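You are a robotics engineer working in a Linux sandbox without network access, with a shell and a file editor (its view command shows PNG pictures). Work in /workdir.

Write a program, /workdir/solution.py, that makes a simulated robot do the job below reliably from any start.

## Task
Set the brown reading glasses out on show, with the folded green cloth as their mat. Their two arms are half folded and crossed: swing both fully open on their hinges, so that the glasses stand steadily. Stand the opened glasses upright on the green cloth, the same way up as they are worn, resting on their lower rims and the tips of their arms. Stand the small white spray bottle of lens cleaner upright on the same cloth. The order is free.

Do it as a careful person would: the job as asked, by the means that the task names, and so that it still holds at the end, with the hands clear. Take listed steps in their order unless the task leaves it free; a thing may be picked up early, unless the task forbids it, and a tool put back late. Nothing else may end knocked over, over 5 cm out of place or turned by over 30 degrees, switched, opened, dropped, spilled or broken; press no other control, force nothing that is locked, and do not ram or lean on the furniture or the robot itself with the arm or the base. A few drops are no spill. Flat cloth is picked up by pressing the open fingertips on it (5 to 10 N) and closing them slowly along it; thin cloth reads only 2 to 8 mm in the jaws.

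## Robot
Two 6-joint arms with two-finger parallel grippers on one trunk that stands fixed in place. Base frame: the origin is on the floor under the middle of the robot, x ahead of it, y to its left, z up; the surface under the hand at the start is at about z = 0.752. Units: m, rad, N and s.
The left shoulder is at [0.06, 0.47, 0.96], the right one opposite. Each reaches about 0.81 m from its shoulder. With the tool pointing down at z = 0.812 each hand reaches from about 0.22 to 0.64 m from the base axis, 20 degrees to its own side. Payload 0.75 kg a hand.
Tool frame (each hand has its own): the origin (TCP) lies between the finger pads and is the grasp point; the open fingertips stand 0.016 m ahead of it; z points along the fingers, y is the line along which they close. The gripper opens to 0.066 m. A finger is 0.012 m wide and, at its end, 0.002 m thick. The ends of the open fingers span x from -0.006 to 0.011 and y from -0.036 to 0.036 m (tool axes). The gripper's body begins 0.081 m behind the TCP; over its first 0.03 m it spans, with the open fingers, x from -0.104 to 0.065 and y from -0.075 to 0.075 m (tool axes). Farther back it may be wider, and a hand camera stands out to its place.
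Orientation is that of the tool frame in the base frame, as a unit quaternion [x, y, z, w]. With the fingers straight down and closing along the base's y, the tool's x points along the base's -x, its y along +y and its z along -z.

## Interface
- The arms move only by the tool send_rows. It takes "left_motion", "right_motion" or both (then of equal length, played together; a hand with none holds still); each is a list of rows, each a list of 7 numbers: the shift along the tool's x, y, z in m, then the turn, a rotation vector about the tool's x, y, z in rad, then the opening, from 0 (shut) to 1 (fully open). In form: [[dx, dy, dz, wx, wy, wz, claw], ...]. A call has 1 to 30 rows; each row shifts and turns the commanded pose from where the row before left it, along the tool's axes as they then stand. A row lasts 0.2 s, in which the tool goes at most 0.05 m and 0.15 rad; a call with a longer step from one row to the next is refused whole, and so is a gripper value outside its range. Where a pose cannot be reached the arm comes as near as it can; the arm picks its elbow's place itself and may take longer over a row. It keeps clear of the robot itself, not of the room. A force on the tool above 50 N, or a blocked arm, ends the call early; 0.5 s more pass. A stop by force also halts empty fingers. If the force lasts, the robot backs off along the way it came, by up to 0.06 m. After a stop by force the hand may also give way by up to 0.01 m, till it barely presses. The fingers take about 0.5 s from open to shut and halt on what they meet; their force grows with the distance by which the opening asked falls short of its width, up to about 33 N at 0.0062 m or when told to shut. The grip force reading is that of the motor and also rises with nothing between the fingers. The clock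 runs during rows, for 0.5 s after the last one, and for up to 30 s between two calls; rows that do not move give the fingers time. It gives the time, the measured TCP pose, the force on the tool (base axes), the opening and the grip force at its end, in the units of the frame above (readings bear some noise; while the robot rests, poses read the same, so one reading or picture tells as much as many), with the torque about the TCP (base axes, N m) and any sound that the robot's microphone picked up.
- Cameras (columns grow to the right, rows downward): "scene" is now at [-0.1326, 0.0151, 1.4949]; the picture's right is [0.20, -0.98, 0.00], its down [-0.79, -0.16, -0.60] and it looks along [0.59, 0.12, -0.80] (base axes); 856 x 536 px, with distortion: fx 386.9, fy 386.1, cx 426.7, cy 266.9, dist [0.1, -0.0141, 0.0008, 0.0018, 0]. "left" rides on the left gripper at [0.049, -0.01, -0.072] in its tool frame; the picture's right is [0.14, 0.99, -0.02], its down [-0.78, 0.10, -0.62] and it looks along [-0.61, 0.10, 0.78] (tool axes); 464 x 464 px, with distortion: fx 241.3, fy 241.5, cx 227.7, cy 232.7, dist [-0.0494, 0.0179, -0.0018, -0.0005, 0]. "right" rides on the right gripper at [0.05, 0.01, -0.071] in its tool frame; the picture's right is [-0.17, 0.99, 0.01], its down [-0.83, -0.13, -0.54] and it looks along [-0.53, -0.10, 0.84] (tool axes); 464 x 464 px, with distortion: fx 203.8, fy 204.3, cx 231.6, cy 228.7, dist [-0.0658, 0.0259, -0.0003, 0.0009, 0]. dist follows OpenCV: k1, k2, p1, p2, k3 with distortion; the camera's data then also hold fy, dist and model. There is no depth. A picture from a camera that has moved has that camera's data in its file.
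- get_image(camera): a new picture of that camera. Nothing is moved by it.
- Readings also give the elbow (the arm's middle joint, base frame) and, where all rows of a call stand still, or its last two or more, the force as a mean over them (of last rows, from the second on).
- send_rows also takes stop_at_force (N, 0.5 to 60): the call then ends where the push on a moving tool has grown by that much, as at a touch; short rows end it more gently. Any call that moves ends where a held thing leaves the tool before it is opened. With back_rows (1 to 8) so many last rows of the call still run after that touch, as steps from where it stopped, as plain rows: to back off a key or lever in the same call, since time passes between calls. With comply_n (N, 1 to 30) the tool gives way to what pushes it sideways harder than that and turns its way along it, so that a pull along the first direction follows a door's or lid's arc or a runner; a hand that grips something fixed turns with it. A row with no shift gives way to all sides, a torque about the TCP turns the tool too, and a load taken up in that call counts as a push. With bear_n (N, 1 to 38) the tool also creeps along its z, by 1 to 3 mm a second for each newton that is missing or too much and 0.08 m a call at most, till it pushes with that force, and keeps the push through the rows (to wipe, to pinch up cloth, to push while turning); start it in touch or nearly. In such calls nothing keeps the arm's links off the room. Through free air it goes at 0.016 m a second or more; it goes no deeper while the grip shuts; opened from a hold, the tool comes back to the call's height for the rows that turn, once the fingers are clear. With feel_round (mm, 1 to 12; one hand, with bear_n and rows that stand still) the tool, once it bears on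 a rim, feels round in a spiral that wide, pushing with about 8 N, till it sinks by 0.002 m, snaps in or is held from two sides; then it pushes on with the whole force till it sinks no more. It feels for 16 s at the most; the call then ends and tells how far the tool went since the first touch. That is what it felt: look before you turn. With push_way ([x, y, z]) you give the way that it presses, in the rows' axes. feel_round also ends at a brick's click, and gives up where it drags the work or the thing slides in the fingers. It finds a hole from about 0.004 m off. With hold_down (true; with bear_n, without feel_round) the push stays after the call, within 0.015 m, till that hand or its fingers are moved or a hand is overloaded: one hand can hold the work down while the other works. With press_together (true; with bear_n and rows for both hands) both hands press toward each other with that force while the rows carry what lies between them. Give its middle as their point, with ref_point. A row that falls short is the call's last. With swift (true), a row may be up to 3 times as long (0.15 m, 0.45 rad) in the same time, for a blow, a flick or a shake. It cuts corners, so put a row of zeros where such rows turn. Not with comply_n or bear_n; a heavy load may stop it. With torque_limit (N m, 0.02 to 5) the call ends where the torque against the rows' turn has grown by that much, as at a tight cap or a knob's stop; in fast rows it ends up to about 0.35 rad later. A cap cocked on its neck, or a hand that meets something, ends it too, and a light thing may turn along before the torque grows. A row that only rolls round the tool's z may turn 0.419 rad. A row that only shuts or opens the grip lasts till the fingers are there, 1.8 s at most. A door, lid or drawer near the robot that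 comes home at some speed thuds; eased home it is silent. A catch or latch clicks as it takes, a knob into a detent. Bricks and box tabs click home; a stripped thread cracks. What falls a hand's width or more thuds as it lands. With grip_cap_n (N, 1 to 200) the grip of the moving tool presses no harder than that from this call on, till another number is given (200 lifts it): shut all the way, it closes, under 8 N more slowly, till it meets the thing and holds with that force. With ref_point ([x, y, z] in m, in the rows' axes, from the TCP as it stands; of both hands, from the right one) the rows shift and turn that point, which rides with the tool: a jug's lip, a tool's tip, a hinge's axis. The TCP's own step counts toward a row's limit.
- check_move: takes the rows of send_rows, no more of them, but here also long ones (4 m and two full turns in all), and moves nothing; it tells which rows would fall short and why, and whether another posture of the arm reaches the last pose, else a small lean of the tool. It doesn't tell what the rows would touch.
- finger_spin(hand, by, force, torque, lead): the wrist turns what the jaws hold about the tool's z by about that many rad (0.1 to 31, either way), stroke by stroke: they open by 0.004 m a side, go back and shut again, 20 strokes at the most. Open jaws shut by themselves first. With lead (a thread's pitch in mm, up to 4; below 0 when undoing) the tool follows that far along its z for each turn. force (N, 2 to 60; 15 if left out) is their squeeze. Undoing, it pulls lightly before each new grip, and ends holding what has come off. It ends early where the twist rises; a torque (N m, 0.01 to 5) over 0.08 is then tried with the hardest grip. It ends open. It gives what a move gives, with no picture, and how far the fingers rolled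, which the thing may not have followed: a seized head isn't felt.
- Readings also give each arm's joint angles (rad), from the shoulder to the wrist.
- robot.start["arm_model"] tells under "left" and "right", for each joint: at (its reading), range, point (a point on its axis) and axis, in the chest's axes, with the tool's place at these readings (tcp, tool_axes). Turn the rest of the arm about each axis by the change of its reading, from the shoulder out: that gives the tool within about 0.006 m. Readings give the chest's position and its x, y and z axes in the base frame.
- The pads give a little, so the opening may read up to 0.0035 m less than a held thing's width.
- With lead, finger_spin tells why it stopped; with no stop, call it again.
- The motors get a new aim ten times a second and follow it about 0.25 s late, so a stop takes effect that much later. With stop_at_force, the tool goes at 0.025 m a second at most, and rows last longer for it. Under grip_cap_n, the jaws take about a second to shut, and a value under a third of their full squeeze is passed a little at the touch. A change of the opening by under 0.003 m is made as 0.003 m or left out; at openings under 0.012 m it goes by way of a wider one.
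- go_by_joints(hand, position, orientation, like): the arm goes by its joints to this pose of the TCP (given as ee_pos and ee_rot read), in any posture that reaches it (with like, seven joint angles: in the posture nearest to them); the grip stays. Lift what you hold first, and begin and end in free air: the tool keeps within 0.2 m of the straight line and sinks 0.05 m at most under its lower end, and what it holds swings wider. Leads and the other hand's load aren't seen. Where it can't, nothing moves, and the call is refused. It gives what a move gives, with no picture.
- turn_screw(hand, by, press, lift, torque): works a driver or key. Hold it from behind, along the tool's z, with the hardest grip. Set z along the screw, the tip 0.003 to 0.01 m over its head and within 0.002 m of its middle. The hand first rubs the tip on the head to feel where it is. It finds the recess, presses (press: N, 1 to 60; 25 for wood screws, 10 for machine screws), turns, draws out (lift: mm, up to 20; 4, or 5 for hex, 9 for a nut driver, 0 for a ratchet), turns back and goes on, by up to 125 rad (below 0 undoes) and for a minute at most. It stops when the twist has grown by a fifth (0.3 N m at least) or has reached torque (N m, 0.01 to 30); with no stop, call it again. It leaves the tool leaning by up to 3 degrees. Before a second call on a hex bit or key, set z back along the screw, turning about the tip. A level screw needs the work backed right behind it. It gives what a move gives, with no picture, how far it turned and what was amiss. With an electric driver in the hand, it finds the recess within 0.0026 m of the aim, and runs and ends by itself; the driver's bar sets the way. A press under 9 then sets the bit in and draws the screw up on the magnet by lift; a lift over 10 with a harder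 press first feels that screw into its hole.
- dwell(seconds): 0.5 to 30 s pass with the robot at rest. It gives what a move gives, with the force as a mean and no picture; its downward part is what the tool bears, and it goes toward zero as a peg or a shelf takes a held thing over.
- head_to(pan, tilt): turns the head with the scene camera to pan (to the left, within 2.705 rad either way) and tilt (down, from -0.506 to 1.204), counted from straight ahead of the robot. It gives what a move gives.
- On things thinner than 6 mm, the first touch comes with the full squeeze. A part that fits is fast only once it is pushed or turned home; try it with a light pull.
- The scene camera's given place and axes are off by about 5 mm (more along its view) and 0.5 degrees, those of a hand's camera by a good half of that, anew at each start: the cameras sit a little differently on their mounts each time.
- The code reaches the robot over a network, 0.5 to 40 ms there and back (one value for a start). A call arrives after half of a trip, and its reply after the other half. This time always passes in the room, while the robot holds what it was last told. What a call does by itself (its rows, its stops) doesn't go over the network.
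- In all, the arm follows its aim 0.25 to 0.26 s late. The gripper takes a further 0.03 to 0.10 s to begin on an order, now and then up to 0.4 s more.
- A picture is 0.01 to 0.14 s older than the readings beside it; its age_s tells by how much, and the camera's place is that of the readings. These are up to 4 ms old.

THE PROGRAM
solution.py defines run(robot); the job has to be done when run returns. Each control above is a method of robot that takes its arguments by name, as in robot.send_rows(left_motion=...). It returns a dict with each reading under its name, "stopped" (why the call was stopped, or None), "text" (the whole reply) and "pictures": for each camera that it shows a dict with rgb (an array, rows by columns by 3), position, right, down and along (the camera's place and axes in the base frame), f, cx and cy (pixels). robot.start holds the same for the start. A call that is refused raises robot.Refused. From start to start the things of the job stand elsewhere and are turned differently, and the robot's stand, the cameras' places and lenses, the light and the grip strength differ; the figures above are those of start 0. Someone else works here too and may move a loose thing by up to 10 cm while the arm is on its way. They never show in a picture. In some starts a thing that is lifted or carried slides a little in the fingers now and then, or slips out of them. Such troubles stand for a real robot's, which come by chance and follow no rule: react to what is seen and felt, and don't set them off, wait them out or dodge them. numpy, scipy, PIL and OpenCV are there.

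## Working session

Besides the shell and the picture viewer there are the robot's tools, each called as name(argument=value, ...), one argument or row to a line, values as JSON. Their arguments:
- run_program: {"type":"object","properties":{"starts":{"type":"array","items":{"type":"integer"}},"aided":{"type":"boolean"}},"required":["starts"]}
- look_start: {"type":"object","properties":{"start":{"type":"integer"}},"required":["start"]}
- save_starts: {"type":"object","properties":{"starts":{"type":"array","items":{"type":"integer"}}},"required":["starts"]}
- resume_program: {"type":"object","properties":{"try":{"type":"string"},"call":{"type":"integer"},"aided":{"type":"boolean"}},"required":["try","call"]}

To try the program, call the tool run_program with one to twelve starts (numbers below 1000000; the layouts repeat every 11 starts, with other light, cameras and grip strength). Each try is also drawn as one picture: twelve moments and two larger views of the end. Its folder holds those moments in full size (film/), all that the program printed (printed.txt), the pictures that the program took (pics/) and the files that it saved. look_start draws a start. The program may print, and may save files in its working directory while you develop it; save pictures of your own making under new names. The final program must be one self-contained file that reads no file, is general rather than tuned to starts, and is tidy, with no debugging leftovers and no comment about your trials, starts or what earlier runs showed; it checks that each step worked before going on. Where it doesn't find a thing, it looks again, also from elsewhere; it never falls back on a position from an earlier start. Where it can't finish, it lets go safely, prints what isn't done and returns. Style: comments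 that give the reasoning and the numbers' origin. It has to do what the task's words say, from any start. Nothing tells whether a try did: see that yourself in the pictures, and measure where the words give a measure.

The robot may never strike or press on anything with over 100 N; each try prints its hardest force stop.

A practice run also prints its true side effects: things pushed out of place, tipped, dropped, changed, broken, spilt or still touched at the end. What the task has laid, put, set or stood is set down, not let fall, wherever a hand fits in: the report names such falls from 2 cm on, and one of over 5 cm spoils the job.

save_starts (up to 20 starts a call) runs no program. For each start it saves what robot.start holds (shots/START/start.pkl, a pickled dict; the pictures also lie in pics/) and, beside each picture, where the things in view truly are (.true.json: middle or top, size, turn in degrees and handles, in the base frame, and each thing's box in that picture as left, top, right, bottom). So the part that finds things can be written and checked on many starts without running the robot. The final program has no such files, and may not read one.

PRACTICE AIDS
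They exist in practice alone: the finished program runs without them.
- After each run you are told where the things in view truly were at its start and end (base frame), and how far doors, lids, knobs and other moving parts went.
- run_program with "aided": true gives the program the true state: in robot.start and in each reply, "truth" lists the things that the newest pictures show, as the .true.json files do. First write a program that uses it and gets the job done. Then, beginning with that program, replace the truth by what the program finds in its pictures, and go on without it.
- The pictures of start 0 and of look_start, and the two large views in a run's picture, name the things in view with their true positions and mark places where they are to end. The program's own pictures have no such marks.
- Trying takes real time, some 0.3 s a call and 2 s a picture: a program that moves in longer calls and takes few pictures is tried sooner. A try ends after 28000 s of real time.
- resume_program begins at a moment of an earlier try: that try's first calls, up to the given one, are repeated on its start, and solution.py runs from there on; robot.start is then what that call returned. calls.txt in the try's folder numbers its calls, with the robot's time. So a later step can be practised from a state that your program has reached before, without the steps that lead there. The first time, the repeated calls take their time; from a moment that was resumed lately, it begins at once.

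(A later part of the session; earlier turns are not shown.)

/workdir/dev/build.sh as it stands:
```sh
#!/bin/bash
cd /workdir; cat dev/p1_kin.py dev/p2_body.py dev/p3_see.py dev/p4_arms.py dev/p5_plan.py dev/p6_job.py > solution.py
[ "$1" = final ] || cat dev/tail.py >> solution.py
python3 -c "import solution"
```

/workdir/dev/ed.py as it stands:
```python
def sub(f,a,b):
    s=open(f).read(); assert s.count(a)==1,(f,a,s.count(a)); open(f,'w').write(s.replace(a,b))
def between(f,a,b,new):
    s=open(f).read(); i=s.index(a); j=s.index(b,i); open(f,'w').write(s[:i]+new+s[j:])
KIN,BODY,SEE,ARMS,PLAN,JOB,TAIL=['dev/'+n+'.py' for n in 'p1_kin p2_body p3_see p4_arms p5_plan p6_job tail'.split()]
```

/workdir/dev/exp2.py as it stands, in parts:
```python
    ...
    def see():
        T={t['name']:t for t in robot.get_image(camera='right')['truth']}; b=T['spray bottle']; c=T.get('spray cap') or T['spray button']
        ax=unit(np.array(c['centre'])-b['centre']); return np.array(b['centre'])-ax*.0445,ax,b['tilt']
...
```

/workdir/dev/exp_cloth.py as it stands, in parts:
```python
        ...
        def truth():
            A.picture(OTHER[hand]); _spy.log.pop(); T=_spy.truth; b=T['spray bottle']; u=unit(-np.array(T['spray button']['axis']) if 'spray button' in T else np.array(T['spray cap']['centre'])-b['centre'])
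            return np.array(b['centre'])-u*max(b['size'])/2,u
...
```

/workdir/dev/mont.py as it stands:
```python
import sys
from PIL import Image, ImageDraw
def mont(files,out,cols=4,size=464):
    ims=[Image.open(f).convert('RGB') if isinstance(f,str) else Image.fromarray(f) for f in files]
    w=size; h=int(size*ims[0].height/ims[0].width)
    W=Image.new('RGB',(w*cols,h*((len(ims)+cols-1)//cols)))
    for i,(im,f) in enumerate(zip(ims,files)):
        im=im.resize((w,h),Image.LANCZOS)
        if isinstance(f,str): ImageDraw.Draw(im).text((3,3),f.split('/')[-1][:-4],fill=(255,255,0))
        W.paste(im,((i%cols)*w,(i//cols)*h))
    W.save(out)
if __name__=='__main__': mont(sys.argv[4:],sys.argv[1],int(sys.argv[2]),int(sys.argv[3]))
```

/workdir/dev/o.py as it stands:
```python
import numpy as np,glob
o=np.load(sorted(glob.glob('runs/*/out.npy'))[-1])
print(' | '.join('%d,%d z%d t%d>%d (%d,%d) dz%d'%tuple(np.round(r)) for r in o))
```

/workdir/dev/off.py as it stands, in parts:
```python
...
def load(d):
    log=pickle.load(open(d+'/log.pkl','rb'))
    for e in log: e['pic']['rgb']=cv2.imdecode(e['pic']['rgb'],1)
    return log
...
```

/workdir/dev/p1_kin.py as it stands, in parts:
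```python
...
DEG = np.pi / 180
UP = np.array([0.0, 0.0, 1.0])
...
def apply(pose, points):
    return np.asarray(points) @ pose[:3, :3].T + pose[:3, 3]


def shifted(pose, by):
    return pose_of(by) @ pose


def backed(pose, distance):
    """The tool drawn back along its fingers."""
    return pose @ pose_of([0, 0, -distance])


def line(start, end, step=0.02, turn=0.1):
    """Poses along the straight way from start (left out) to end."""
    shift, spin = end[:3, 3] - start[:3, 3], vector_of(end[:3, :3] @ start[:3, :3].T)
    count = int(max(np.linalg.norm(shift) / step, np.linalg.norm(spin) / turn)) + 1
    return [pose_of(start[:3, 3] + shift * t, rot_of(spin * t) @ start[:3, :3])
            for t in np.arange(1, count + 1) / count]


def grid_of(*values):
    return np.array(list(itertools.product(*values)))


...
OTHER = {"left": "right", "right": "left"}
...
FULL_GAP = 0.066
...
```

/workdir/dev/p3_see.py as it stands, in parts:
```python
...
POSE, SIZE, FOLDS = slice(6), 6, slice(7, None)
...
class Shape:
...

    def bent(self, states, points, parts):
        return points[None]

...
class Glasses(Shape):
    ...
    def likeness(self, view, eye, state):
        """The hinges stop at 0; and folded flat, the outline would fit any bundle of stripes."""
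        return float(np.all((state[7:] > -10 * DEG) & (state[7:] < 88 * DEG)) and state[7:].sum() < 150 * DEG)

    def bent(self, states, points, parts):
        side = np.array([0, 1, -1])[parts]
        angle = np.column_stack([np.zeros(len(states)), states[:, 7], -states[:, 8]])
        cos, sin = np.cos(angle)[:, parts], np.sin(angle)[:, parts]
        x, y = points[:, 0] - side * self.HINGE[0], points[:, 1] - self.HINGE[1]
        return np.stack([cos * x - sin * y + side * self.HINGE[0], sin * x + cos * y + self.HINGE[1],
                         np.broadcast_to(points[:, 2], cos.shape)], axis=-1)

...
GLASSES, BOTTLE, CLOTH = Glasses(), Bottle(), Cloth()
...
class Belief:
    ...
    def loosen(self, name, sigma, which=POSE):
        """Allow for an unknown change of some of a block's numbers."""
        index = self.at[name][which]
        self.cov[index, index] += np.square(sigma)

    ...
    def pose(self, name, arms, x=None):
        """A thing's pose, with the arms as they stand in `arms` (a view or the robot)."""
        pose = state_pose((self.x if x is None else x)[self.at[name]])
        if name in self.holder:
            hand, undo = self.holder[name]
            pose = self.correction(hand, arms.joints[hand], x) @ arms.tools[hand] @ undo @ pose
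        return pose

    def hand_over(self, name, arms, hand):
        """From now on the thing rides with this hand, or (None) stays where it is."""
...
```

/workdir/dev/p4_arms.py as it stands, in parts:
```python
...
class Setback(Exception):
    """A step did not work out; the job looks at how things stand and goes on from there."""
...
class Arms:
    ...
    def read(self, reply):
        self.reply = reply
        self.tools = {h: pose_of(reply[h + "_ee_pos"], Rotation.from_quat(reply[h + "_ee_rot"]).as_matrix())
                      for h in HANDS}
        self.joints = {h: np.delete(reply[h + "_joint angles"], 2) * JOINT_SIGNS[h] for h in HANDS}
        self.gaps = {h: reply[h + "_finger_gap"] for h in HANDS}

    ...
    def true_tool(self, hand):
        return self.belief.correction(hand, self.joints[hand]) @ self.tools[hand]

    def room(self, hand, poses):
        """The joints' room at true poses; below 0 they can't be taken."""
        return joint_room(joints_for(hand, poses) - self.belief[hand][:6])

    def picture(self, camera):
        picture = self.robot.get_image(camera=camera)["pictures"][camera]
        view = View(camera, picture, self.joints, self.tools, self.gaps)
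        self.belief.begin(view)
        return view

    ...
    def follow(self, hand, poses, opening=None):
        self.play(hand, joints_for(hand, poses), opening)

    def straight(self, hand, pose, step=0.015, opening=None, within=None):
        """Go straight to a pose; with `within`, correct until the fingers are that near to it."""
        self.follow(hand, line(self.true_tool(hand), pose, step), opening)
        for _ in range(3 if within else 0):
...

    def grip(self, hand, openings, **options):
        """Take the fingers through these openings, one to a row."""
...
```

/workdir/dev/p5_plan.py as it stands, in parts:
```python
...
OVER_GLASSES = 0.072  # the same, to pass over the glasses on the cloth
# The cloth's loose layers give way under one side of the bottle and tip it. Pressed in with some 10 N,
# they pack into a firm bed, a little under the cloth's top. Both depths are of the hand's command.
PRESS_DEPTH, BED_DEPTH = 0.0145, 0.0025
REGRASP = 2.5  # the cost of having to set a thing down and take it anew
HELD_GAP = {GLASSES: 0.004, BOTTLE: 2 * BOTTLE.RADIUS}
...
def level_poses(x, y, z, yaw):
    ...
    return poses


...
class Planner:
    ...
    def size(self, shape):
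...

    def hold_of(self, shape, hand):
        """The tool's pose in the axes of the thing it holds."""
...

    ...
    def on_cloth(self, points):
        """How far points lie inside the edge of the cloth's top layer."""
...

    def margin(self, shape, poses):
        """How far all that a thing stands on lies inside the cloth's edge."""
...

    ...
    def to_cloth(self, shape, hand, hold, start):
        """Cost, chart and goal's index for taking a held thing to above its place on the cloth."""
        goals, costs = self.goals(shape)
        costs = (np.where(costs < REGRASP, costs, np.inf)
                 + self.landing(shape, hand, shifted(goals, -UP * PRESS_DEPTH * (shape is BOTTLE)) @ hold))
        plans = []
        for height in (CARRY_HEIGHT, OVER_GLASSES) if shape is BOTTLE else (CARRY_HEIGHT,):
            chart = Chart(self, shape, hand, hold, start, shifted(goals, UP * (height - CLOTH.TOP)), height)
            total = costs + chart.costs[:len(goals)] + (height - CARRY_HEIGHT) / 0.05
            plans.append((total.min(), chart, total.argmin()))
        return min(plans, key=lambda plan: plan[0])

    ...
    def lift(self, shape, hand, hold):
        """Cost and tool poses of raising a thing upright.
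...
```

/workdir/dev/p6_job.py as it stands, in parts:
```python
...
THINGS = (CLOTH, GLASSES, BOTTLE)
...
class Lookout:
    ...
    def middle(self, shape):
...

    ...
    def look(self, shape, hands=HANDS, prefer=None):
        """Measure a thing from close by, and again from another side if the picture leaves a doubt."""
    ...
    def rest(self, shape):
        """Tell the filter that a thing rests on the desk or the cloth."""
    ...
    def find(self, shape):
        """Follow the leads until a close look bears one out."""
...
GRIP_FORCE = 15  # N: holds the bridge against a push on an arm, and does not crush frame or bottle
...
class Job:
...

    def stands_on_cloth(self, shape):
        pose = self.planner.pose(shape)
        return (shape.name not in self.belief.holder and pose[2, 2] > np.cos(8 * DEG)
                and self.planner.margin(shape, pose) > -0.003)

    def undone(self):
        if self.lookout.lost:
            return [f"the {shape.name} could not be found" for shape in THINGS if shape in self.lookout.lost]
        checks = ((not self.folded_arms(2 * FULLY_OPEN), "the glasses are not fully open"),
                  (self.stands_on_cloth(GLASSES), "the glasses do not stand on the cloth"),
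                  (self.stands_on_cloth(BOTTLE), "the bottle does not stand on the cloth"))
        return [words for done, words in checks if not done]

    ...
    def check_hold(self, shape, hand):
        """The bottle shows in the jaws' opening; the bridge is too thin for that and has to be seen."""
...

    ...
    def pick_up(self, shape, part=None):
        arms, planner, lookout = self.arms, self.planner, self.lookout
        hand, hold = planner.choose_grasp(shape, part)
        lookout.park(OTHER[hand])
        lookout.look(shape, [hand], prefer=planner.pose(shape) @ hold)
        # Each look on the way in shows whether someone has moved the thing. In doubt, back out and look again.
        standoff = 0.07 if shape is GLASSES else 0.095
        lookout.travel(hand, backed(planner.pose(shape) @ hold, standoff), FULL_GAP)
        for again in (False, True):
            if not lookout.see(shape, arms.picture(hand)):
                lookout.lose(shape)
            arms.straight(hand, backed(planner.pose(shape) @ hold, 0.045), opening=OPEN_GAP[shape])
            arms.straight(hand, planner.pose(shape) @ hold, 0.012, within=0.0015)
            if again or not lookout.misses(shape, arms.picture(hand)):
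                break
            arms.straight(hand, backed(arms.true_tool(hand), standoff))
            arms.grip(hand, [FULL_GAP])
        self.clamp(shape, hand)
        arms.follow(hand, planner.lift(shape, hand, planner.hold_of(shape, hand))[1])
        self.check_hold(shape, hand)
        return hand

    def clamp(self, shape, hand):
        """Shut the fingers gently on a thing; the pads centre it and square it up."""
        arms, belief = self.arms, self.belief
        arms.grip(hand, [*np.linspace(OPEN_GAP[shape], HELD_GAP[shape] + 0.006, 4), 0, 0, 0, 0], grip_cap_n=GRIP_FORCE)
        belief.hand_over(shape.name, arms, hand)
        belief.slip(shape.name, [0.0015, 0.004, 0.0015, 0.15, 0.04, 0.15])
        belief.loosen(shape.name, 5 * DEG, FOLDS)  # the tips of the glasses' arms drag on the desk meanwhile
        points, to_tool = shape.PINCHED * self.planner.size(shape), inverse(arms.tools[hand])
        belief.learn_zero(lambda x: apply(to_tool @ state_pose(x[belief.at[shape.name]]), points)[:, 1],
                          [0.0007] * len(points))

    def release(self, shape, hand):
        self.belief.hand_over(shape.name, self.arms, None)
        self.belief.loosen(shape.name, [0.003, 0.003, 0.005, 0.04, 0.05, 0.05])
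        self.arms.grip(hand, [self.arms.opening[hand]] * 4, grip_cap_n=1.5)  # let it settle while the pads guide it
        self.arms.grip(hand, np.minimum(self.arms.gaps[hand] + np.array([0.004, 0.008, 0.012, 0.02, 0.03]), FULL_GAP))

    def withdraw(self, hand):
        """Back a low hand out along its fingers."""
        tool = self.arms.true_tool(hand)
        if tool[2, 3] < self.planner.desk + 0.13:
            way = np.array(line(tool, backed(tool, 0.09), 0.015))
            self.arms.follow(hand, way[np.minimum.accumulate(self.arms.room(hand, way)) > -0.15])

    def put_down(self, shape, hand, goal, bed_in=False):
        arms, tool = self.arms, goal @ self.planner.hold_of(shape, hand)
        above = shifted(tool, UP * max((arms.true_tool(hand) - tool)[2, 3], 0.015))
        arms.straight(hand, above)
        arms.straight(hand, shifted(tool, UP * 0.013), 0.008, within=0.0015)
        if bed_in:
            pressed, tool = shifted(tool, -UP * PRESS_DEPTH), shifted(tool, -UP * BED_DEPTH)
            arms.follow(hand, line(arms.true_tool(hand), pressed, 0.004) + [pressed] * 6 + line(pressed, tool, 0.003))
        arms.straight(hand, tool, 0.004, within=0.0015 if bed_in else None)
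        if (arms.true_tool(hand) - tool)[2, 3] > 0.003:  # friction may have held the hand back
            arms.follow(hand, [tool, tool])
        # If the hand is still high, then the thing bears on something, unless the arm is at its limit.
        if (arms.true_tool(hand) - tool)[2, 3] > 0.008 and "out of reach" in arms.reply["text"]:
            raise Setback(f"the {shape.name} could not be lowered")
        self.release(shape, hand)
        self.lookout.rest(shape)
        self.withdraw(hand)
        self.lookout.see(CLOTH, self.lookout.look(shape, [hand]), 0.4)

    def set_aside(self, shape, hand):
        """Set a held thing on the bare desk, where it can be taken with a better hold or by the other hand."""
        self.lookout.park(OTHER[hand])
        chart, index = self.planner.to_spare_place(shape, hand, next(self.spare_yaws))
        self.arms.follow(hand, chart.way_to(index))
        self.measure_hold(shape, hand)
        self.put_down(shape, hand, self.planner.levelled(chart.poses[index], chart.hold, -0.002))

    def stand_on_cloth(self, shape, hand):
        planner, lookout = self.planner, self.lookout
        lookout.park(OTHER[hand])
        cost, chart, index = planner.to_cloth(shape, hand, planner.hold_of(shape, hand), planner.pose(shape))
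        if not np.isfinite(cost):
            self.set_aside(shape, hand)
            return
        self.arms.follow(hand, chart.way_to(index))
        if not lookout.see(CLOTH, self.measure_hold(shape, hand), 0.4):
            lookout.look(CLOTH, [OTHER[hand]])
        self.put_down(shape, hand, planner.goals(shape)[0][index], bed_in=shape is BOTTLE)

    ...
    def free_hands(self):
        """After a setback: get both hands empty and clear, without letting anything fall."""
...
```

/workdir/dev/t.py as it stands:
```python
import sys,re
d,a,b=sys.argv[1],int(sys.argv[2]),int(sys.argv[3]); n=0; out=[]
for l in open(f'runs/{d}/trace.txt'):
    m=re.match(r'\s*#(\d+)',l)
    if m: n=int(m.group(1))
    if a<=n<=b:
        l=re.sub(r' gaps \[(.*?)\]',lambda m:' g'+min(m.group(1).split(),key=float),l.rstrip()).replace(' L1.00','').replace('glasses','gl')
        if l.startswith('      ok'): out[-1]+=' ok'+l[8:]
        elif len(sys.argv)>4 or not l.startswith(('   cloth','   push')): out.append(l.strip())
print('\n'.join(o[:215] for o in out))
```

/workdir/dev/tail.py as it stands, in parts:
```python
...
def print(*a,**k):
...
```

```bash
cd /workdir && python dev/o.py
```

```text
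-2,3 z13 t3>1 (0,-1) dz0 | -9,4 z17 t10>3 (0,-2) dz-5 | -4,0 z11 t4>5 (-5,-1) dz1 | -1,8 z14 t3>1 (2,-1) dz-1 | 4,2 z12 t4>1 (0,0) dz0 | -10,-5 z13 t4>1 (0,1) dz0 | -13,8 z11 t5>2 (1,-2) dz2 | 2,-4 z13 t5>3 (3,1) dz-1 | 7,10 z13 t2>2 (1,2) dz0 | -14,2 z12 t3>1 (1,0) dz1 | -1,-12 z12 t4>3 (2,-3) dz1 | 1,15 z14 t2>1 (1,-2) dz-1 | 10,2 z14 t3>0 (0,0) dz-1 | -16,-6 z14 t1>2 (-1,2) dz-1 | -14,12 z16 t2>2 (0,-1) dz-2 | -9,-11 z13 t1>1 (0,-1) dz-1 | -10,17 z13 t3>2 (0,-1) dz0 | 6,-11 z13 t2>1 (-1,0) dz0 | 5,16 z13 t2>2 (-1,0) dz-1 | 13,-5 z16 t2>1 (-1,0) dz-3 | 12,9 z13 t3>1 (0,-1) dz0 | -15,-11 z13 t4>2 (0,-2) dz0 | -15,17 z15 t4>2 (2,-1) dz-2 | 13,-12 z13 t1>1 (-1,0) dz1 | 13,15 z13 t3>1 (0,-1) dz0 | -23,3 z14 t4>3 (0,-2) dz-1 | 2,-20 z13 t3>1 (-1,0) dz0 | -1,20 z11 t1>3 (-1,-4) dz2 | 20,0 z10 t1>2 (-1,2) dz3
```

```bash
cd /workdir && cat > solution.py <<'E'
def run(robot):
    def st(tag,r):
        T={t['name']:t for t in robot.get_image(camera='right')['truth']}; b=T.get('spray bottle',{})
        print(tag,r['time_s'],r['left_finger_gap'],r['left_grasp_force'],r['stopped'],b.get('centre'),b.get('tilt'))
    r=robot.send_rows(left_motion=[[0]*7]*4,grip_cap_n=1.5); st('soft',r)
    for n in (1,1,2):
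        r=robot.send_rows(left_motion=[[1e-4,0,0,0,0,0,.0366/.066]]*n+[[-1e-4,0,0,0,0,0,0.],[0]*7],grip_cap_n=15); st(n,r)
E
```

```text
(no output)
```

resume_program(
  try="022_start105",
  call=106,
  aided=true,
)

```text
start 105: the program ran to its end; ended at 225 s after 8 calls; force stops 0; side effects: spray is still touched; picture: runs/027_start105/film.png
truly, at the start (base frame, m): reading glasses left temple middle [0.588, 0.387, 0.82], turned to 34.3 degrees (shut 84.0, open 0.0); reading glasses right temple middle [0.62, 0.38, 0.82], turned to 40.0 degrees (shut 88.0, open 0.0); reading glasses middle [0.635, 0.45, 0.821], turned 158.0 degrees; folded cleaning cloth middle [0.394, 0.513, 0.807]; spray bottle middle [0.634, 0.621, 0.842], turned -101.0 degrees; cleaner start button middle [0.569, -0.021, 0.886], slid to -0.0 (shut 0.0, open 0.002); cleaner lid middle [0.633, 0.046, 0.896], turned to -0.0 degrees (shut 0.0, open 98.0); ultrasonic cleaner middle [0.621, 0.045, 0.842], turned -88.0 degrees; refill bottle middle [0.573, -0.198, 0.854], turned -104.0 degrees; spray cap middle [0.634, 0.621, 0.903], turned -101.0 degrees; spray pump middle [0.634, 0.621, 0.851], turned -101.0 degrees; lens brush middle [0.655, 0.324, 0.805], turned -44.0 degrees
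truly, at the end (base frame, m): reading glasses left temple middle [0.34, 0.561, 0.835], turned to 0.0 degrees (shut 84.0, open 0.0); reading glasses right temple middle [0.401, 0.439, 0.835], turned to -0.0 degrees (shut 88.0, open 0.0); reading glasses middle [0.453, 0.542, 0.837], turned 117.0 degrees; folded cleaning cloth middle [0.395, 0.513, 0.806]; spray bottle middle [0.369, 0.504, 0.852], turned -74.0 degrees; spray pump middle [0.367, 0.505, 0.861], turned -74.0 degrees; spray cap middle [0.355, 0.509, 0.911], turned -74.0 degrees; spray button middle [0.355, 0.509, 0.914], slid to -0.0 (shut 0.0, open 0.004); lens brush middle [0.655, 0.324, 0.805], turned -44.0 degrees; cleaner start button middle [0.569, -0.021, 0.886], slid to -0.0 (shut 0.0, open 0.002); cleaner lid middle [0.633, 0.046, 0.896], turned to -0.0 degrees (shut 0.0, open 98.0); ultrasonic cleaner middle [0.621, 0.045, 0.842], turned -88.0 degrees; blue glasses case middle [0.736, 0.721, 0.809], turned -96.0 degrees; grey sunglasses middle [0.743, 0.719, 0.816], turned -97.0 degrees; game controller middle [0.768, 0.315, 0.824], turned -118.0 degrees
truly, parts that move: reading glasses left temple turns from 84 (shut) to 0 (open) degrees: 34.3 at the start, 0 to 34.3 on the way, 0 at the end; reading glasses right temple turns from 88 (shut) to 0 (open) degrees: 40 at the start, 0 to 40 on the way, -0 at the end; cleaner start button slides from 0 (shut) to 2 (open) mm: -0 at the start, -0 to -0 on the way, -0 at the end; cleaner lid turns from 0 (shut) to 98 (open) degrees: -0 at the start, -0 to -0 on the way, -0 at the end; spray button slides from 0 (shut) to 4 (open) mm: -0 at the start, -0 to -0 on the way, -0 at the end
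soft 219.6 0.0326 4.0 None [0.379, 0.498, 0.851] 0
1 221.7 0.0283 15.2 None [0.369, 0.504, 0.853] 14
1 223.3 0.0283 15.6 None [0.369, 0.504, 0.852] 14
2 225.0 0.0285 15.8 None [0.369, 0.504, 0.852] 14
```

```bash
cd /workdir && cat > dev/t22.py <<'E'
exec(open('dev/off.py').read()); cnt=0
for d in sorted(glob.glob('runs/'+(sys.argv[1] if len(sys.argv)>1 else '0[12]*')+'/log.pkl')):
    log=pickle.load(open(d,'rb'))
    if not isinstance(log[0],dict): continue
    cnt+=1; last={}; rel={}; o=[]
    for e in log:
        H=e['belief'][3]
        for k,nm in(('reading glasses','glasses'),('spray bottle','bottle'),('folded cleaning cloth','cloth')):
            t=e['truth'].get(k)
            if nm in H: last.pop(k,None)
            else: rel.pop(k,None)
            if not t: continue
            c=np.array(t['centre'])
            if nm in H:
                h=H[nm][0]; r=Rotation.from_quat(e['read'][h+'_ee_rot']).inv().apply(c-e['read'][h+'_ee_pos'])
                if k in rel and np.linalg.norm(r-rel[k])>.012: o.append(f"slide {nm}@{e['n']} {np.linalg.norm(r-rel[k])*1e3:.0f}")
                rel[k]=r
            else:
                if k in last and np.linalg.norm(c-last[k])>.012: o.append(f"moved {nm}@{e['n']} {np.linalg.norm(c-last[k])*1e3:.0f}")
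                last[k]=c
    if o: print(d[5:-8],*o[:4])
print(cnt)
E
python dev/t22.py | cut -c1-130 | tail -22
```

```text
010_start4 slide bottle@40 18 slide bottle@47 23 slide bottle@50 500
010_start9 slide bottle@37 14 slide bottle@40 14
011_start9 slide bottle@36 140
012_start4 slide bottle@49 20
012_start9 slide bottle@128 60
017_start7 slide glasses@77 22
018_start100 moved glasses@88 341
018_start103 slide glasses@64 33
018_start105 slide glasses@299 413 slide glasses@371 455 slide glasses@446 290 slide glasses@593 489
018_start108 moved glasses@169 14
021_start103 slide glasses@56 26 slide glasses@98 16
021_start7 slide glasses@76 21
43
```

```bash
cd /workdir && python dev/t.py 021_start7 66 80 | cut -c1-175 | head -12; python dev/t.py 021_start103 50 57 | cut -c1-175|head; python - <<'E'
exec(open('/workdir/dev/off.py').read())
for e in pickle.load(open('runs/021_start7/log.pkl','rb')):
    if 60<e['n']<80: print(e['n'],e['cam'],e['truth'].get('reading glasses'))
E
```

```text
#68 t=132 free_hands
#70 l:gl sup 0.56 seen 0.74 sur 0.7 [0.52 0.56 0.52] g2.4 ok [362 175 767 32 -1 -1 125 2 -1] err [5.3 4.7 -0.5 0.3 -0.5 -1.5 -0.4 0.8 -0.8] fold [0.8 -0.0]
#70 t=133 set_aside gl right
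#76 l:gl sup 0.61 seen 0.71 sur 0.6 [0.54 0.63 0.59] g2.4 ok [330 -30 774 90 -1 -0 125 2 -1] err [3.4 2.0 -0.6 0.3 -0.3 -1.0 -0.7 0.1 -0.8] fold [1.5 0.0]
#76 t=156 put_down gl right
#51 r:gl sup 0.55 seen 0.73 sur 0.6 L0.00 [0.45 0.53 0.59] g2.6 ok [397 29 732 164 9 -1 115 44 -13] err [1.8 -4.9 -7.9 -3.6 20.0 -0.3 -0.2 1.3 -12.9] fold [42.2 -0.0]
#51 t=106 set_aside gl left
#56 r:gl sup 0.45 seen 0.72 sur 2.5 L0.00 [0.61 0.60 0.07] g1.9
62 left {'name': 'reading glasses', 'centre': [0.388, 0.133, 0.804], 'size': [0.132, 0.013, 0.042], 'yaw': 31.0, 'tilt': 1, 'foot_top_z': [0.783, 0.826]}
70 left {'name': 'reading glasses', 'centre': [0.379, 0.134, 0.788], 'size': [0.132, 0.013, 0.042], 'yaw': 32.0, 'tilt': 1, 'foot_top_z': [0.766, 0.81]}
76 left {'name': 'reading glasses', 'centre': [0.369, -0.033, 0.795], 'size': [0.132, 0.013, 0.042], 'yaw': 89.0, 'tilt': 0, 'foot_top_z': [0.774, 0.817]}
```

```bash
cd /workdir && python - <<'E'
exec(open('dev/ed.py').read())
sub(SEE,'''        angle = np.column_stack([np.zeros(len(states)), states[:, 7], -states[:, 8]])
''','''        folds = np.maximum(states[:, FOLDS], -4 * DEG)  # the hinges stop at 0; the rest allows for errors
        angle = np.column_stack([np.zeros(len(states)), folds * [1, -1]])
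''')
between(SEE,'''        """The hinges stop at 0; and''','''    def bent(self, states, points, parts):
        side''','''        """Folded flat, the outline would fit any bundle of stripes."""
        return float(state[FOLDS].max() < 88 * DEG and state[FOLDS].sum() < 150 * DEG)

''')
between(JOB,'''    def release(self''','''    def withdraw''','''    def release(self, shape, hand):
        """Open the fingers just clear of a thing, letting it settle first while the pads still guide it."""
        self.belief.hand_over(shape.name, self.arms, None)
        self.belief.loosen(shape.name, [0.003, 0.003, 0.005, 0.04, 0.05, 0.05])
        self.arms.grip(hand, [self.arms.opening[hand]] * 4, grip_cap_n=1)
        self.arms.grip(hand, np.minimum(self.arms.gaps[hand] + np.array([0.004, 0.008, 0.012]), FULL_GAP))

''')
between(JOB,'''    def withdraw''','''    def set_aside''','''    def withdraw(self, hand):
        """Back a low hand out along its fingers, opening them some more if they are round something."""
        arms, tool = self.arms, self.arms.true_tool(hand)
        if tool[2, 3] < self.planner.desk + 0.13:
            if arms.opening[hand] > 0:
                arms.grip(hand, [min(arms.opening[hand] + 0.018, FULL_GAP)])
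            way = np.array(line(tool, backed(tool, 0.09), 0.015))
            arms.follow(hand, way[np.minimum.accumulate(arms.room(hand, way)) > -0.15])

    def lower(self, hand, tool, press):
        """Bring a hand straight down to a pose, on the way pressing this much deeper."""
        arms = self.arms

        def height():
            return (arms.true_tool(hand) - tool)[2, 3]

        arms.straight(hand, shifted(tool, UP * max(height(), 0.015)))
        arms.straight(hand, shifted(tool, UP * 0.013), 0.008, within=0.0015)
        deepest = shifted(tool, -UP * press)
        arms.follow(hand, line(arms.true_tool(hand), deepest, 0.004) + [deepest] * 5 + line(deepest, tool, 0.003))
        # Only the height is corrected now; a move to the side would drag the thing's foot.
        for _ in range(2):
            if height() > 0.002 or (press and height() < -0.001):
                arms.follow(hand, [shifted(arms.true_tool(hand), -UP * height())] * 2)
        # If the hand is still high, the thing bears on something, unless the arm is at its limit.
        if height() > 0.008 and "out of reach" in arms.reply["text"]:
            raise Setback(f"the {hand} hand could not be lowered")

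    def put_down(self, shape, hand, goal, press=0.0):
        """Set a thing down under the other hand's camera, and see that it stands."""
        lookout = self.lookout
        self.lower(hand, goal @ self.planner.hold_of(shape, hand), press)
        self.release(shape, hand)
        if shape is BOTTLE:  # if it has tipped, the hand may still be propping it up
            self.belief.loosen("bottle", 8 * DEG, [4, 5])
            if lookout.see(shape, self.arms.picture(OTHER[hand])) and not self.is_upright(shape, 5 * DEG):
                self.take(shape, hand)
                raise Setback("the bottle would not stand")
        lookout.rest(shape)
        self.withdraw(hand)
        lookout.see(CLOTH, lookout.look(shape, [hand]), 0.4)

''')
sub(JOB,"planner.goals(shape)[0][index], bed_in=shape is BOTTLE)","planner.goals(shape)[0][index], PRESS_DEPTH[shape])")
sub(PLAN,"PRESS_DEPTH * (shape is BOTTLE)","PRESS_DEPTH[shape]")
between(PLAN,"# The cloth's loose layers","REGRASP =",'''# The cloth's loose layers give way under one side of the bottle and tip it. Pressed in with some 10 N,
# which takes a command this far down, they pack into a firm bed.
PRESS_DEPTH = {GLASSES: 0.0, BOTTLE: 0.0145}
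''')
sub(JOB,'''        self.clamp(shape, hand)
        arms.follow(hand, planner.lift(shape, hand, planner.hold_of(shape, hand))[1])
        self.check_hold(shape, hand)''','''        self.take(shape, hand)
        self.check_hold(shape, hand)''')
between(JOB,'''    def clamp(self''','''        belief.hand_over(shape.name, arms, hand)''','''    def take(self, shape, hand):
        """Shut the fingers gently on a thing, which centres it and squares it up, and lift it."""
        arms, belief = self.arms, self.belief
        arms.grip(hand, [*np.linspace(arms.opening[hand], HELD_GAP[shape] + 0.006, 4), 0, 0, 0, 0], grip_cap_n=GRIP_FORCE)
''')
sub(JOB,'''                          [0.0007] * len(points))
''','''                          [0.0007] * len(points))
        arms.follow(hand, self.planner.lift(shape, hand, self.planner.hold_of(shape, hand))[1])
''')
between(JOB,'''    def stands_on_cloth''','''    def undone''','''    def is_upright(self, shape, within):
        return self.planner.pose(shape)[2, 2] > np.cos(within)

    def stands_on_cloth(self, shape):
        return (shape.name not in self.belief.holder and self.is_upright(shape, 8 * DEG)
                and self.planner.margin(shape, self.planner.pose(shape)) > -0.003)

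''')
E
cat > dev/exp3.py <<'E'
def _run(self):
    L,P=self.lookout,self.planner
    for sh in THINGS: L.find(sh)
    rng=np.random.default_rng(int(abs(self.belief['cloth'][0])*1e6)); spots=rng.permutation(grid_of(*[(-.039,-.013,.013,.039)]*2)); k=rng.integers(9); res=open('res.txt','w'); cur={}
    def goals(shape):
        x,y,z=apply(P.pose(CLOTH),np.r_[cur['s'],0]); z=P.pose(CLOTH)[2,3]+CLOTH.TOP*P.size(CLOTH)-cur['bed']; yaws=np.arange(0,360,15)*DEG
        return level_poses(x,y,z,yaws),0*yaws
    P.goals=goals; rel=self.release
    def tb():
        _spy.get_image(camera='scene'); _spy.log.pop(); return _spy.truth.get('spray bottle') or (_spy.get_image(camera=OTHER[cur['h']]),_spy.truth.get('spray bottle',{}))[1]
    def release(sh,h):
        cur['h']=h
        if P.on_cloth(L.middle(BOTTLE))<0: return rel(sh,h)
        a=tb(); rel(sh,h); b=tb()
        print(cur['s']*1e3,cur['bed'],PRESS_DEPTH[BOTTLE],a.get('tilt'),b.get('tilt',99),round((b.get('centre',[0]*3)[2]-a['centre'][2])*1e3),_spy.n,file=res,flush=True)
    self.release=release
    for s in spots:
        k+=1; cur['s']=s; cur['bed'],PRESS_DEPTH[BOTTLE]=VAR[k%len(VAR)]
        try:
            if BOTTLE in L.lost and not L.find(BOTTLE): break
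            if CLOTH in L.lost and not L.find(CLOTH): break
            self.stand_on_cloth(BOTTLE,self.pick_up(BOTTLE))
        except Setback as e:
            print('Setback:',e)
            if 'no hand' in str(e): break
            self.free_hands()
        del _spy.log[:-25]
Job.run=_run
VAR=[(-.001,.0145),(.002,.0145),(-.001,.007),(0,0.0001)]
E
dev/build.sh; cat dev/exp3.py >> solution.py
```

```text
(no output)
```

run_program(
  starts=[0,4,100,105],
  aided=true,
)

```text
start 0: the program ran to its end; ended at 1081 s after 566 calls; force stops 1, the hardest at 50 N; side effects: none; picture: runs/028_start0/film.png
truly, at the start (base frame, m): reading glasses left temple middle [0.476, -0.09, 0.773], turned to 34.4 degrees (shut 84.0, open 0.0); reading glasses right temple middle [0.496, -0.111, 0.774], turned to 40.0 degrees (shut 88.0, open 0.0); reading glasses middle [0.54, -0.067, 0.774], turned 124.0 degrees; folded cleaning cloth middle [0.316, 0.161, 0.762]; spray bottle middle [0.553, 0.088, 0.795], turned -130.0 degrees; spray cap middle [0.553, 0.088, 0.852], turned -130.0 degrees; spray pump middle [0.553, 0.088, 0.803], turned -130.0 degrees; cleaner lid middle [0.487, -0.447, 0.846], turned to -0.0 degrees (shut 0.0, open 98.0); lens brush middle [0.556, -0.31, 0.76], turned -38.0 degrees; cleaner start button middle [0.421, -0.502, 0.836], slid to -0.0 (shut 0.0, open 0.002); ultrasonic cleaner middle [0.477, -0.446, 0.795], turned -95.0 degrees; thumb stick middle [0.669, -0.18, 0.806], turned to 0.0 degrees (shut 0.0, open 20.0)
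truly, at the end (base frame, m): reading glasses left temple middle [0.476, -0.09, 0.773], turned to 34.4 degrees (shut 84.0, open 0.0); reading glasses right temple middle [0.496, -0.111, 0.774], turned to 40.0 degrees (shut 88.0, open 0.0); reading glasses middle [0.54, -0.067, 0.774], turned 124.0 degrees; folded cleaning cloth middle [0.336, 0.194, 0.761]; spray bottle middle [0.355, 0.227, 0.807], turned -13.0 degrees; spray button middle [0.355, 0.228, 0.866], slid to -0.0 (shut 0.0, open 0.004); spray cap middle [0.355, 0.228, 0.863], turned -17.0 degrees; spray pump middle [0.355, 0.227, 0.815], turned -12.0 degrees; grey sunglasses middle [0.665, 0.164, 0.77], turned -104.0 degrees; blue glasses case middle [0.659, 0.167, 0.764], turned -103.0 degrees; blue glasses case lid middle [0.71, 0.155, 0.802], turned to 100.0 degrees (shut 0.0, open 100.0); game controller middle [0.664, -0.224, 0.778], turned -29.0 degrees; lens brush middle [0.556, -0.31, 0.76], turned -38.0 degrees; black glasses case middle [0.762, 0.34, 0.769], turned -83.0 degrees; black sunglasses middle [0.77, 0.338, 0.775], turned -85.0 degrees
truly, parts that move: reading glasses left temple turns from 84 (shut) to 0 (open) degrees: 34.4 at the start, 34.4 to 34.4 on the way, 34.4 at the end; reading glasses right temple turns from 88 (shut) to 0 (open) degrees: 40 at the start, 40 to 40 on the way, 40 at the end; cleaner lid turns from 0 (shut) to 98 (open) degrees: -0 at the start, -0 to -0 on the way, -0 at the end; cleaner start button slides from 0 (shut) to 2 (open) mm: -0 at the start, -0 to -0 on the way, -0 at the end; thumb stick turns from 0 (shut) to 20 (open) degrees: 0 at the start, 0 to 0 on the way, 0 at the end; monitor power button slides from 0 (shut) to 2 (open) mm: -0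 at the start, -0 to -0 on the way, -0 at the end; speaker power button slides from 0 (shut) to 1 (open) mm: -0 at the start, -0 to -0 on the way, -0 at the end; blue glasses case lid turns from 0 (shut) to 100 (open) degrees: 100 at the start, 100 to 100 on the way, 100 at the end
@73 Setback: the bottle would not stand
@121 Setback: the bottle would not stand
#182 !! ['left hand out of reach, approached as far as the arm can: row 6 (row 6: joint 5 at its end (1 is at the shoulder); short by 0.015 m and 0.0 rad)']
#192 !! ['heard: thud, thud', 'stopped in row 4 (left hand): the force on the tool passed its limit at 50 N (the readings are from after the stop); the commanded pose is now the measured one']
@192 Setback: the left hand was stopped: stopped in row 4 (left hand): the force on the tool passed its limit at 50 N (the readings are from after the stop); the commanded pose is now the measured one
@200 Setback: the bottle: not where expected
@255 Setback: the cloth: not where expected
TRUE feet [-223 -289 -196 -311] z 3 tilt [0 0] fold [34.4 40.0] bottle tilt 0 in 45
cpu 93 desk 0.7515 [-0.3 0.0 0.3 0.0 -1.6 0.3] [0.0 0.6 -0.3 -1.8 0.7 -1.0]

start 4: the program ran to its end; ended at 360 s after 181 calls; force stops 1, the hardest at 50 N; side effects: spray tipped; folded cloth is still touched; spray was dropped, not set down; spray bottle was let fall 8 cm into its place; picture: runs/028_start4/film.png
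truly, at the start (base frame, m): reading glasses left temple middle [0.576, -0.081, 0.811], turned to 34.7 degrees (shut 84.0, open 0.0); reading glasses right temple middle [0.603, -0.07, 0.811], turned to 40.7 degrees (shut 88.0, open 0.0); reading glasses middle [0.577, -0.009, 0.812], turned -166.0 degrees; folded cleaning cloth middle [0.348, 0.046, 0.798]; spray bottle middle [0.627, 0.13, 0.834], turned -114.0 degrees; spray cap middle [0.627, 0.13, 0.894], turned -114.0 degrees; spray pump middle [0.627, 0.13, 0.842], turned -114.0 degrees
truly, at the end (base frame, m): reading glasses left temple middle [0.576, -0.081, 0.811], turned to 34.7 degrees (shut 84.0, open 0.0); reading glasses right temple middle [0.603, -0.07, 0.811], turned to 40.7 degrees (shut 88.0, open 0.0); reading glasses middle [0.577, -0.009, 0.812], turned -166.0 degrees; folded cleaning cloth middle [0.346, 0.043, 0.797]; spray bottle middle [0.381, 0.025, 0.819], turned 141.0 degrees; spray pump middle [0.387, 0.031, 0.818], turned 141.0 degrees; spray cap middle [0.424, 0.068, 0.815], turned 141.0 degrees; spray button middle [0.426, 0.07, 0.814], slid to -0.0 (shut 0.0, open 0.004); lens brush middle [0.663, -0.201, 0.796], turned 31.0 degrees
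truly, parts that move: reading glasses left temple turns from 84 (shut) to 0 (open) degrees: 34.7 at the start, 34.7 to 34.7 on the way, 34.7 at the end; reading glasses right temple turns from 88 (shut) to 0 (open) degrees: 40.7 at the start, 40.7 to 40.7 on the way, 40.7 at the end; cleaner start button slides from 0 (shut) to 2 (open) mm: -0 at the start, -0 to -0 on the way, -0 at the end; cleaner lid turns from 0 (shut) to 98 (open) degrees: -0 at the start, -0 to -0 on the way, -0 at the end; thumb stick turns from 0 (shut) to 20 (open) degrees: 0 at the start, 0 to 0 on the way, 0 at the end; blue glasses case lid turns from 0 (shut) to 100 (open) degrees: 100 at the start, 100 to 100 on the way, 100 at the end; grey sunglasses right temple turns from 88 (shut) to 0 (open) degrees: 88.4 at the start, 88.4 to 88.4 on the way, 88.4 at the end; grey sunglasses left temple turns from 84 (shut) to 0 (open) degrees: 83.5 at the start, 83.5 to 83.5 on the way, 83.5 at the end
@67 Setback: the bottle would not stand
@113 Setback: the bottle: not where expected
@166 Setback: the bottle would not stand
#175 !! ['stopped in row 6 (left hand): the force on the tool passed its limit at 50 N (the readings are from after the stop); the commanded pose is now the measured one']
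#176 !! ['left hand out of reach, approached as far as the arm can: row 7 (row 7: joint 2 at its end (1 is at the shoulder); short by 0.007 m and 0.0 rad)']
~~~~~~~~~~~~~^^
  File "solution.py", line 1897, in g
    r=f(self,*a,**k)
  File "solution.py", line 1779, in free_hands
    self.let_go(shape, hand)
    ~~~~~~~~~~~^^^^^^^^^^^^^
  File "solution.py", line 1897, in g
    r=f(self,*a,**k)
  File "solution.py", line 1788, in let_go
    self.arms.straight(hand, shifted(tool, -UP * drop), 0.006)
    ~~~~~~~~~~~~~~~~~~^^^^^^^^^^^^^^^^^^^^^^^^^^^^^^^^^^^^^^^^
  File "solution.py", line 973, in straight
    self.follow(hand, line(self.true_tool(hand), pose, step), opening)
    ~~~~~~~~~~~^^^^^^^^^^^^^^^^^^^^^^^^^^^^^^^^^^^^^^^^^^^^^^^^^^^^^^^
  File "solution.py", line 969, in follow
    self.play(hand, joints_for(hand, poses), opening)
    ~~~~~~~~~^^^^^^^^^^^^^^^^^^^^^^^^^^^^^^^^^^^^^^^^
  File "solution.py", line 966, in play
    raise Setback(f"the {hand} hand fell short of its aim")
<run_path>.Setback: the left hand fell short of its aim

TRUE feet [-93 -128 -200 -261] z 3 tilt [0 0] fold [34.7 40.7] bottle tilt 94 in 45
cpu 40 desk 0.7877 [2.4 0.4 -0.7 -6.8 2.0 -0.9] [0.7 0.4 -0.1 -2.9 1.0 -1.7]

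start 100: the program ran to its end; ended at 599 s after 325 calls; force stops 0; side effects: spray tipped; folded cloth is still touched; picture: runs/028_start100/film.png
truly, at the start (base frame, m): reading glasses left temple middle [0.477, -0.121, 0.814], turned to 34.7 degrees (shut 84.0, open 0.0); reading glasses right temple middle [0.484, -0.152, 0.814], turned to 41.7 degrees (shut 88.0, open 0.0); reading glasses middle [0.555, -0.14, 0.816], turned 90.0 degrees; folded cleaning cloth middle [0.39, 0.196, 0.801]; spray bottle middle [0.594, 0.129, 0.836], turned -115.0 degrees; spray cap middle [0.594, 0.129, 0.895], turned -115.0 degrees; spray pump middle [0.594, 0.129, 0.844], turned -115.0 degrees; cleaner lid middle [0.609, -0.429, 0.889], turned to -0.0 degrees (shut 0.0, open 98.0); cleaner start button middle [0.546, -0.494, 0.879], slid to -0.0 (shut 0.0, open 0.002); ultrasonic cleaner middle [0.598, -0.43, 0.835], turned -89.0 degrees; lens brush middle [0.659, -0.195, 0.799], turned -18.0 degrees
truly, at the end (base frame, m): reading glasses left temple middle [0.477, -0.121, 0.814], turned to 34.7 degrees (shut 84.0, open 0.0); reading glasses right temple middle [0.484, -0.152, 0.814], turned to 41.7 degrees (shut 88.0, open 0.0); reading glasses middle [0.555, -0.14, 0.816], turned 90.0 degrees; folded cleaning cloth middle [0.403, 0.216, 0.808]; spray bottle middle [0.355, -0.012, 0.807], turned 3.0 degrees; spray cap middle [0.352, 0.048, 0.807], turned 3.0 degrees; spray button middle [0.351, 0.051, 0.807], slid to -0.0 (shut 0.0, open 0.004); spray pump middle [0.355, -0.003, 0.807], turned 3.0 degrees; lens brush middle [0.659, -0.195, 0.799], turned -18.0 degrees; cleaner lid middle [0.609, -0.429, 0.889], turned to -0.0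 degrees (shut 0.0, open 98.0); ultrasonic cleaner middle [0.598, -0.43, 0.835], turned -89.0 degrees; grey sunglasses middle [0.724, 0.232, 0.809], turned -98.0 degrees; blue glasses case middle [0.717, 0.234, 0.803], turned -97.0 degrees; cleaner start button middle [0.546, -0.494, 0.879], slid to -0.0 (shut 0.0, open 0.002); blue glasses case lid middle [0.772, 0.227, 0.842], turned to 100.0 degrees (shut 0.0, open 100.0)
truly, parts that move: reading glasses left temple turns from 84 (shut) to 0 (open) degrees: 34.7 at the start, 34.7 to 34.7 on the way, 34.7 at the end; reading glasses right temple turns from 88 (shut) to 0 (open) degrees: 41.7 at the start, 41.7 to 41.7 on the way, 41.7 at the end; cleaner lid turns from 0 (shut) to 98 (open) degrees: -0 at the start, -0 to -0 on the way, -0 at the end; cleaner start button slides from 0 (shut) to 2 (open) mm: -0 at the start, -0 to -0 on the way, -0 at the end; thumb stick turns from 0 (shut) to 20 (open) degrees: 0 at the start, 0 to 0 on the way, 0 at the end; grey sunglasses left temple turns from 84 (shut) to 0 (open) degrees: 83.5 at the start, 83.5 to 83.5 on the way, 83.5 at the end; blue glasses case lid turns from 0 (shut) to 100 (open) degrees: 100 at the start, 100 to 100 on the way, 100 at the end; spray button slides from 0 (shut) to 4 (open) mm: -0 at the start, -0 to -0 on the way, -0 at the end
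@97 Setback: the bottle would not stand
@259 Setback: the bottle would not stand
@304 Setback: the bottle would not stand
#320 !! ['the left forearm leant on something, up to 21 N']
#321 !! ['the left forearm leant on something, up to 21 N']
#322 !! ["left hand out of reach, approached as far as the arm can: row 1 (row 1: the arm can't take that pose from this posture; short by 0.0 m and 0.07 rad)", 'the left forearm leant on something, up to 21 N']
#323 !! ['the left forearm leant on something, up to 10 N']
#324 !! ['the left forearm leant on something, up to 54 N']
lution.py", line 1959, in _run
    self.free_hands()
    ~~~~~~~~~~~~~~~^^
  File "solution.py", line 1897, in g
    r=f(self,*a,**k)
  File "solution.py", line 1779, in free_hands
    self.let_go(shape, hand)
    ~~~~~~~~~~~^^^^^^^^^^^^^
  File "solution.py", line 1897, in g
    r=f(self,*a,**k)
  File "solution.py", line 1791, in let_go
    self.withdraw(hand)
    ~~~~~~~~~~~~~^^^^^^
  File "solution.py", line 1659, in withdraw
    arms.follow(hand, way[np.minimum.accumulate(arms.room(hand, way)) > -0.15])
    ~~~~~~~~~~~^^^^^^^^^^^^^^^^^^^^^^^^^^^^^^^^^^^^^^^^^^^^^^^^^^^^^^^^^^^^^^^^
  File "solution.py", line 969, in follow
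    self.play(hand, joints_for(hand, poses), opening)
    ~~~~~~~~~^^^^^^^^^^^^^^^^^^^^^^^^^^^^^^^^^^^^^^^^
  File "solution.py", line 966, in play
    raise Setback(f"the {hand} hand fell short of its aim")
<run_path>.Setback: the left hand fell short of its aim

TRUE feet [-248 -326 -212 -348] z -8 tilt [0 -1] fold [34.7 41.7] bottle tilt 90 in -148
cpu 50 desk 0.7863 [-0.8 0.5 0.1 1.6 -0.4 -0.4] [0.9 0.9 -0.3 -3.8 1.3 2.7]

start 105: the program ran to its end; ended at 221 s after 98 calls; force stops 0; side effects: refill was pushed out of place; picture: runs/028_start105/film.png
truly, at the start (base frame, m): reading glasses left temple middle [0.588, 0.387, 0.82], turned to 34.3 degrees (shut 84.0, open 0.0); reading glasses right temple middle [0.62, 0.38, 0.82], turned to 40.0 degrees (shut 88.0, open 0.0); reading glasses middle [0.635, 0.45, 0.821], turned 158.0 degrees; folded cleaning cloth middle [0.394, 0.513, 0.807]; spray bottle middle [0.634, 0.621, 0.842], turned -101.0 degrees; cleaner start button middle [0.569, -0.021, 0.886], slid to -0.0 (shut 0.0, open 0.002); cleaner lid middle [0.633, 0.046, 0.896], turned to -0.0 degrees (shut 0.0, open 98.0); ultrasonic cleaner middle [0.621, 0.045, 0.842], turned -88.0 degrees; refill bottle middle [0.573, -0.198, 0.854], turned -104.0 degrees; spray cap middle [0.634, 0.621, 0.903], turned -101.0 degrees; spray pump middle [0.634, 0.621, 0.851], turned -101.0 degrees; lens brush middle [0.655, 0.324, 0.805], turned -44.0 degrees
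truly, at the end (base frame, m): reading glasses left temple middle [0.588, 0.387, 0.82], turned to 34.3 degrees (shut 84.0, open 0.0); reading glasses right temple middle [0.62, 0.38, 0.82], turned to 40.0 degrees (shut 88.0, open 0.0); reading glasses middle [0.635, 0.45, 0.821], turned 158.0 degrees; folded cleaning cloth middle [0.394, 0.513, 0.807]; spray bottle middle [0.634, 0.621, 0.842], turned -101.0 degrees; lens brush middle [0.655, 0.324, 0.805], turned -44.0 degrees; game controller middle [0.768, 0.315, 0.824], turned -118.0 degrees; lower controller button middle [0.796, 0.296, 0.848], slid to -0.0 (shut 0.0, open 0.002); upper controller button middle [0.805, 0.28, 0.849], slid to -0.0 (shut 0.0, open 0.002); thumb stick middle [0.815, 0.311, 0.854], turned to 0.0 degrees (shut 0.0, open 20.0); spray cap middle [0.634, 0.621, 0.903], turned -101.0 degrees; spray pump middle [0.634, 0.621, 0.851], turned -101.0 degrees; cleaner lid middle [0.636, 0.044, 0.896], turned to -0.0 degrees (shut 0.0, open 98.0); ultrasonic cleaner middle [0.624, 0.044, 0.842], turned -89.0 degrees; cleaner start button middle [0.571, -0.021, 0.886], slid to -0.0 (shut 0.0, open 0.002); speaker middle [0.954, 0.4, 0.864], turned -74.0 degrees
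truly, parts that move: reading glasses left temple turns from 84 (shut) to 0 (open) degrees: 34.3 at the start, 34.3 to 34.3 on the way, 34.3 at the end; reading glasses right temple turns from 88 (shut) to 0 (open) degrees: 40 at the start, 40 to 40 on the way, 40 at the end; cleaner start button slides from 0 (shut) to 2 (open) mm: -0 at the start, -0 to -0 on the way, -0 at the end; cleaner lid turns from 0 (shut) to 98 (open) degrees: -0 at the start, -0 to -0 on the way, -0 at the end; lower controller button slides from 0 (shut) to 2 (open) mm: -0 at the start, -0 to -0 on the way, -0 at the end; thumb stick turns from 0 (shut) to 20 (open) degrees: 0 at the start, 0 to 0 on the way, 0 at the end; upper controller button slides from 0 (shut) to 2 (open) mm: -0 at the start, -0 to -0 on the way, -0 at the end; top pedestal drawer slides from 0 (shut) to 488 (open) mm: 0 at the start, 0 to 0 on the way, 0 at the end
@24 Setback: the bottle: not where expected
@54 Setback: the bottle would not stand
@90 Setback: the bottle: not where expected
@97 Setback: no hand reaches the bottle
TRUE feet [-81 -131 -140 -244] z 2 tilt [0 0] fold [34.3 40.0] bottle tilt 0 in -181
cpu 36 desk 0.7911 [-1.5 1.5 -0.0 2.5 -0.8 -1.8] [-0.1 0.0 -0.2 3.1 -1.1 5.4]
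```

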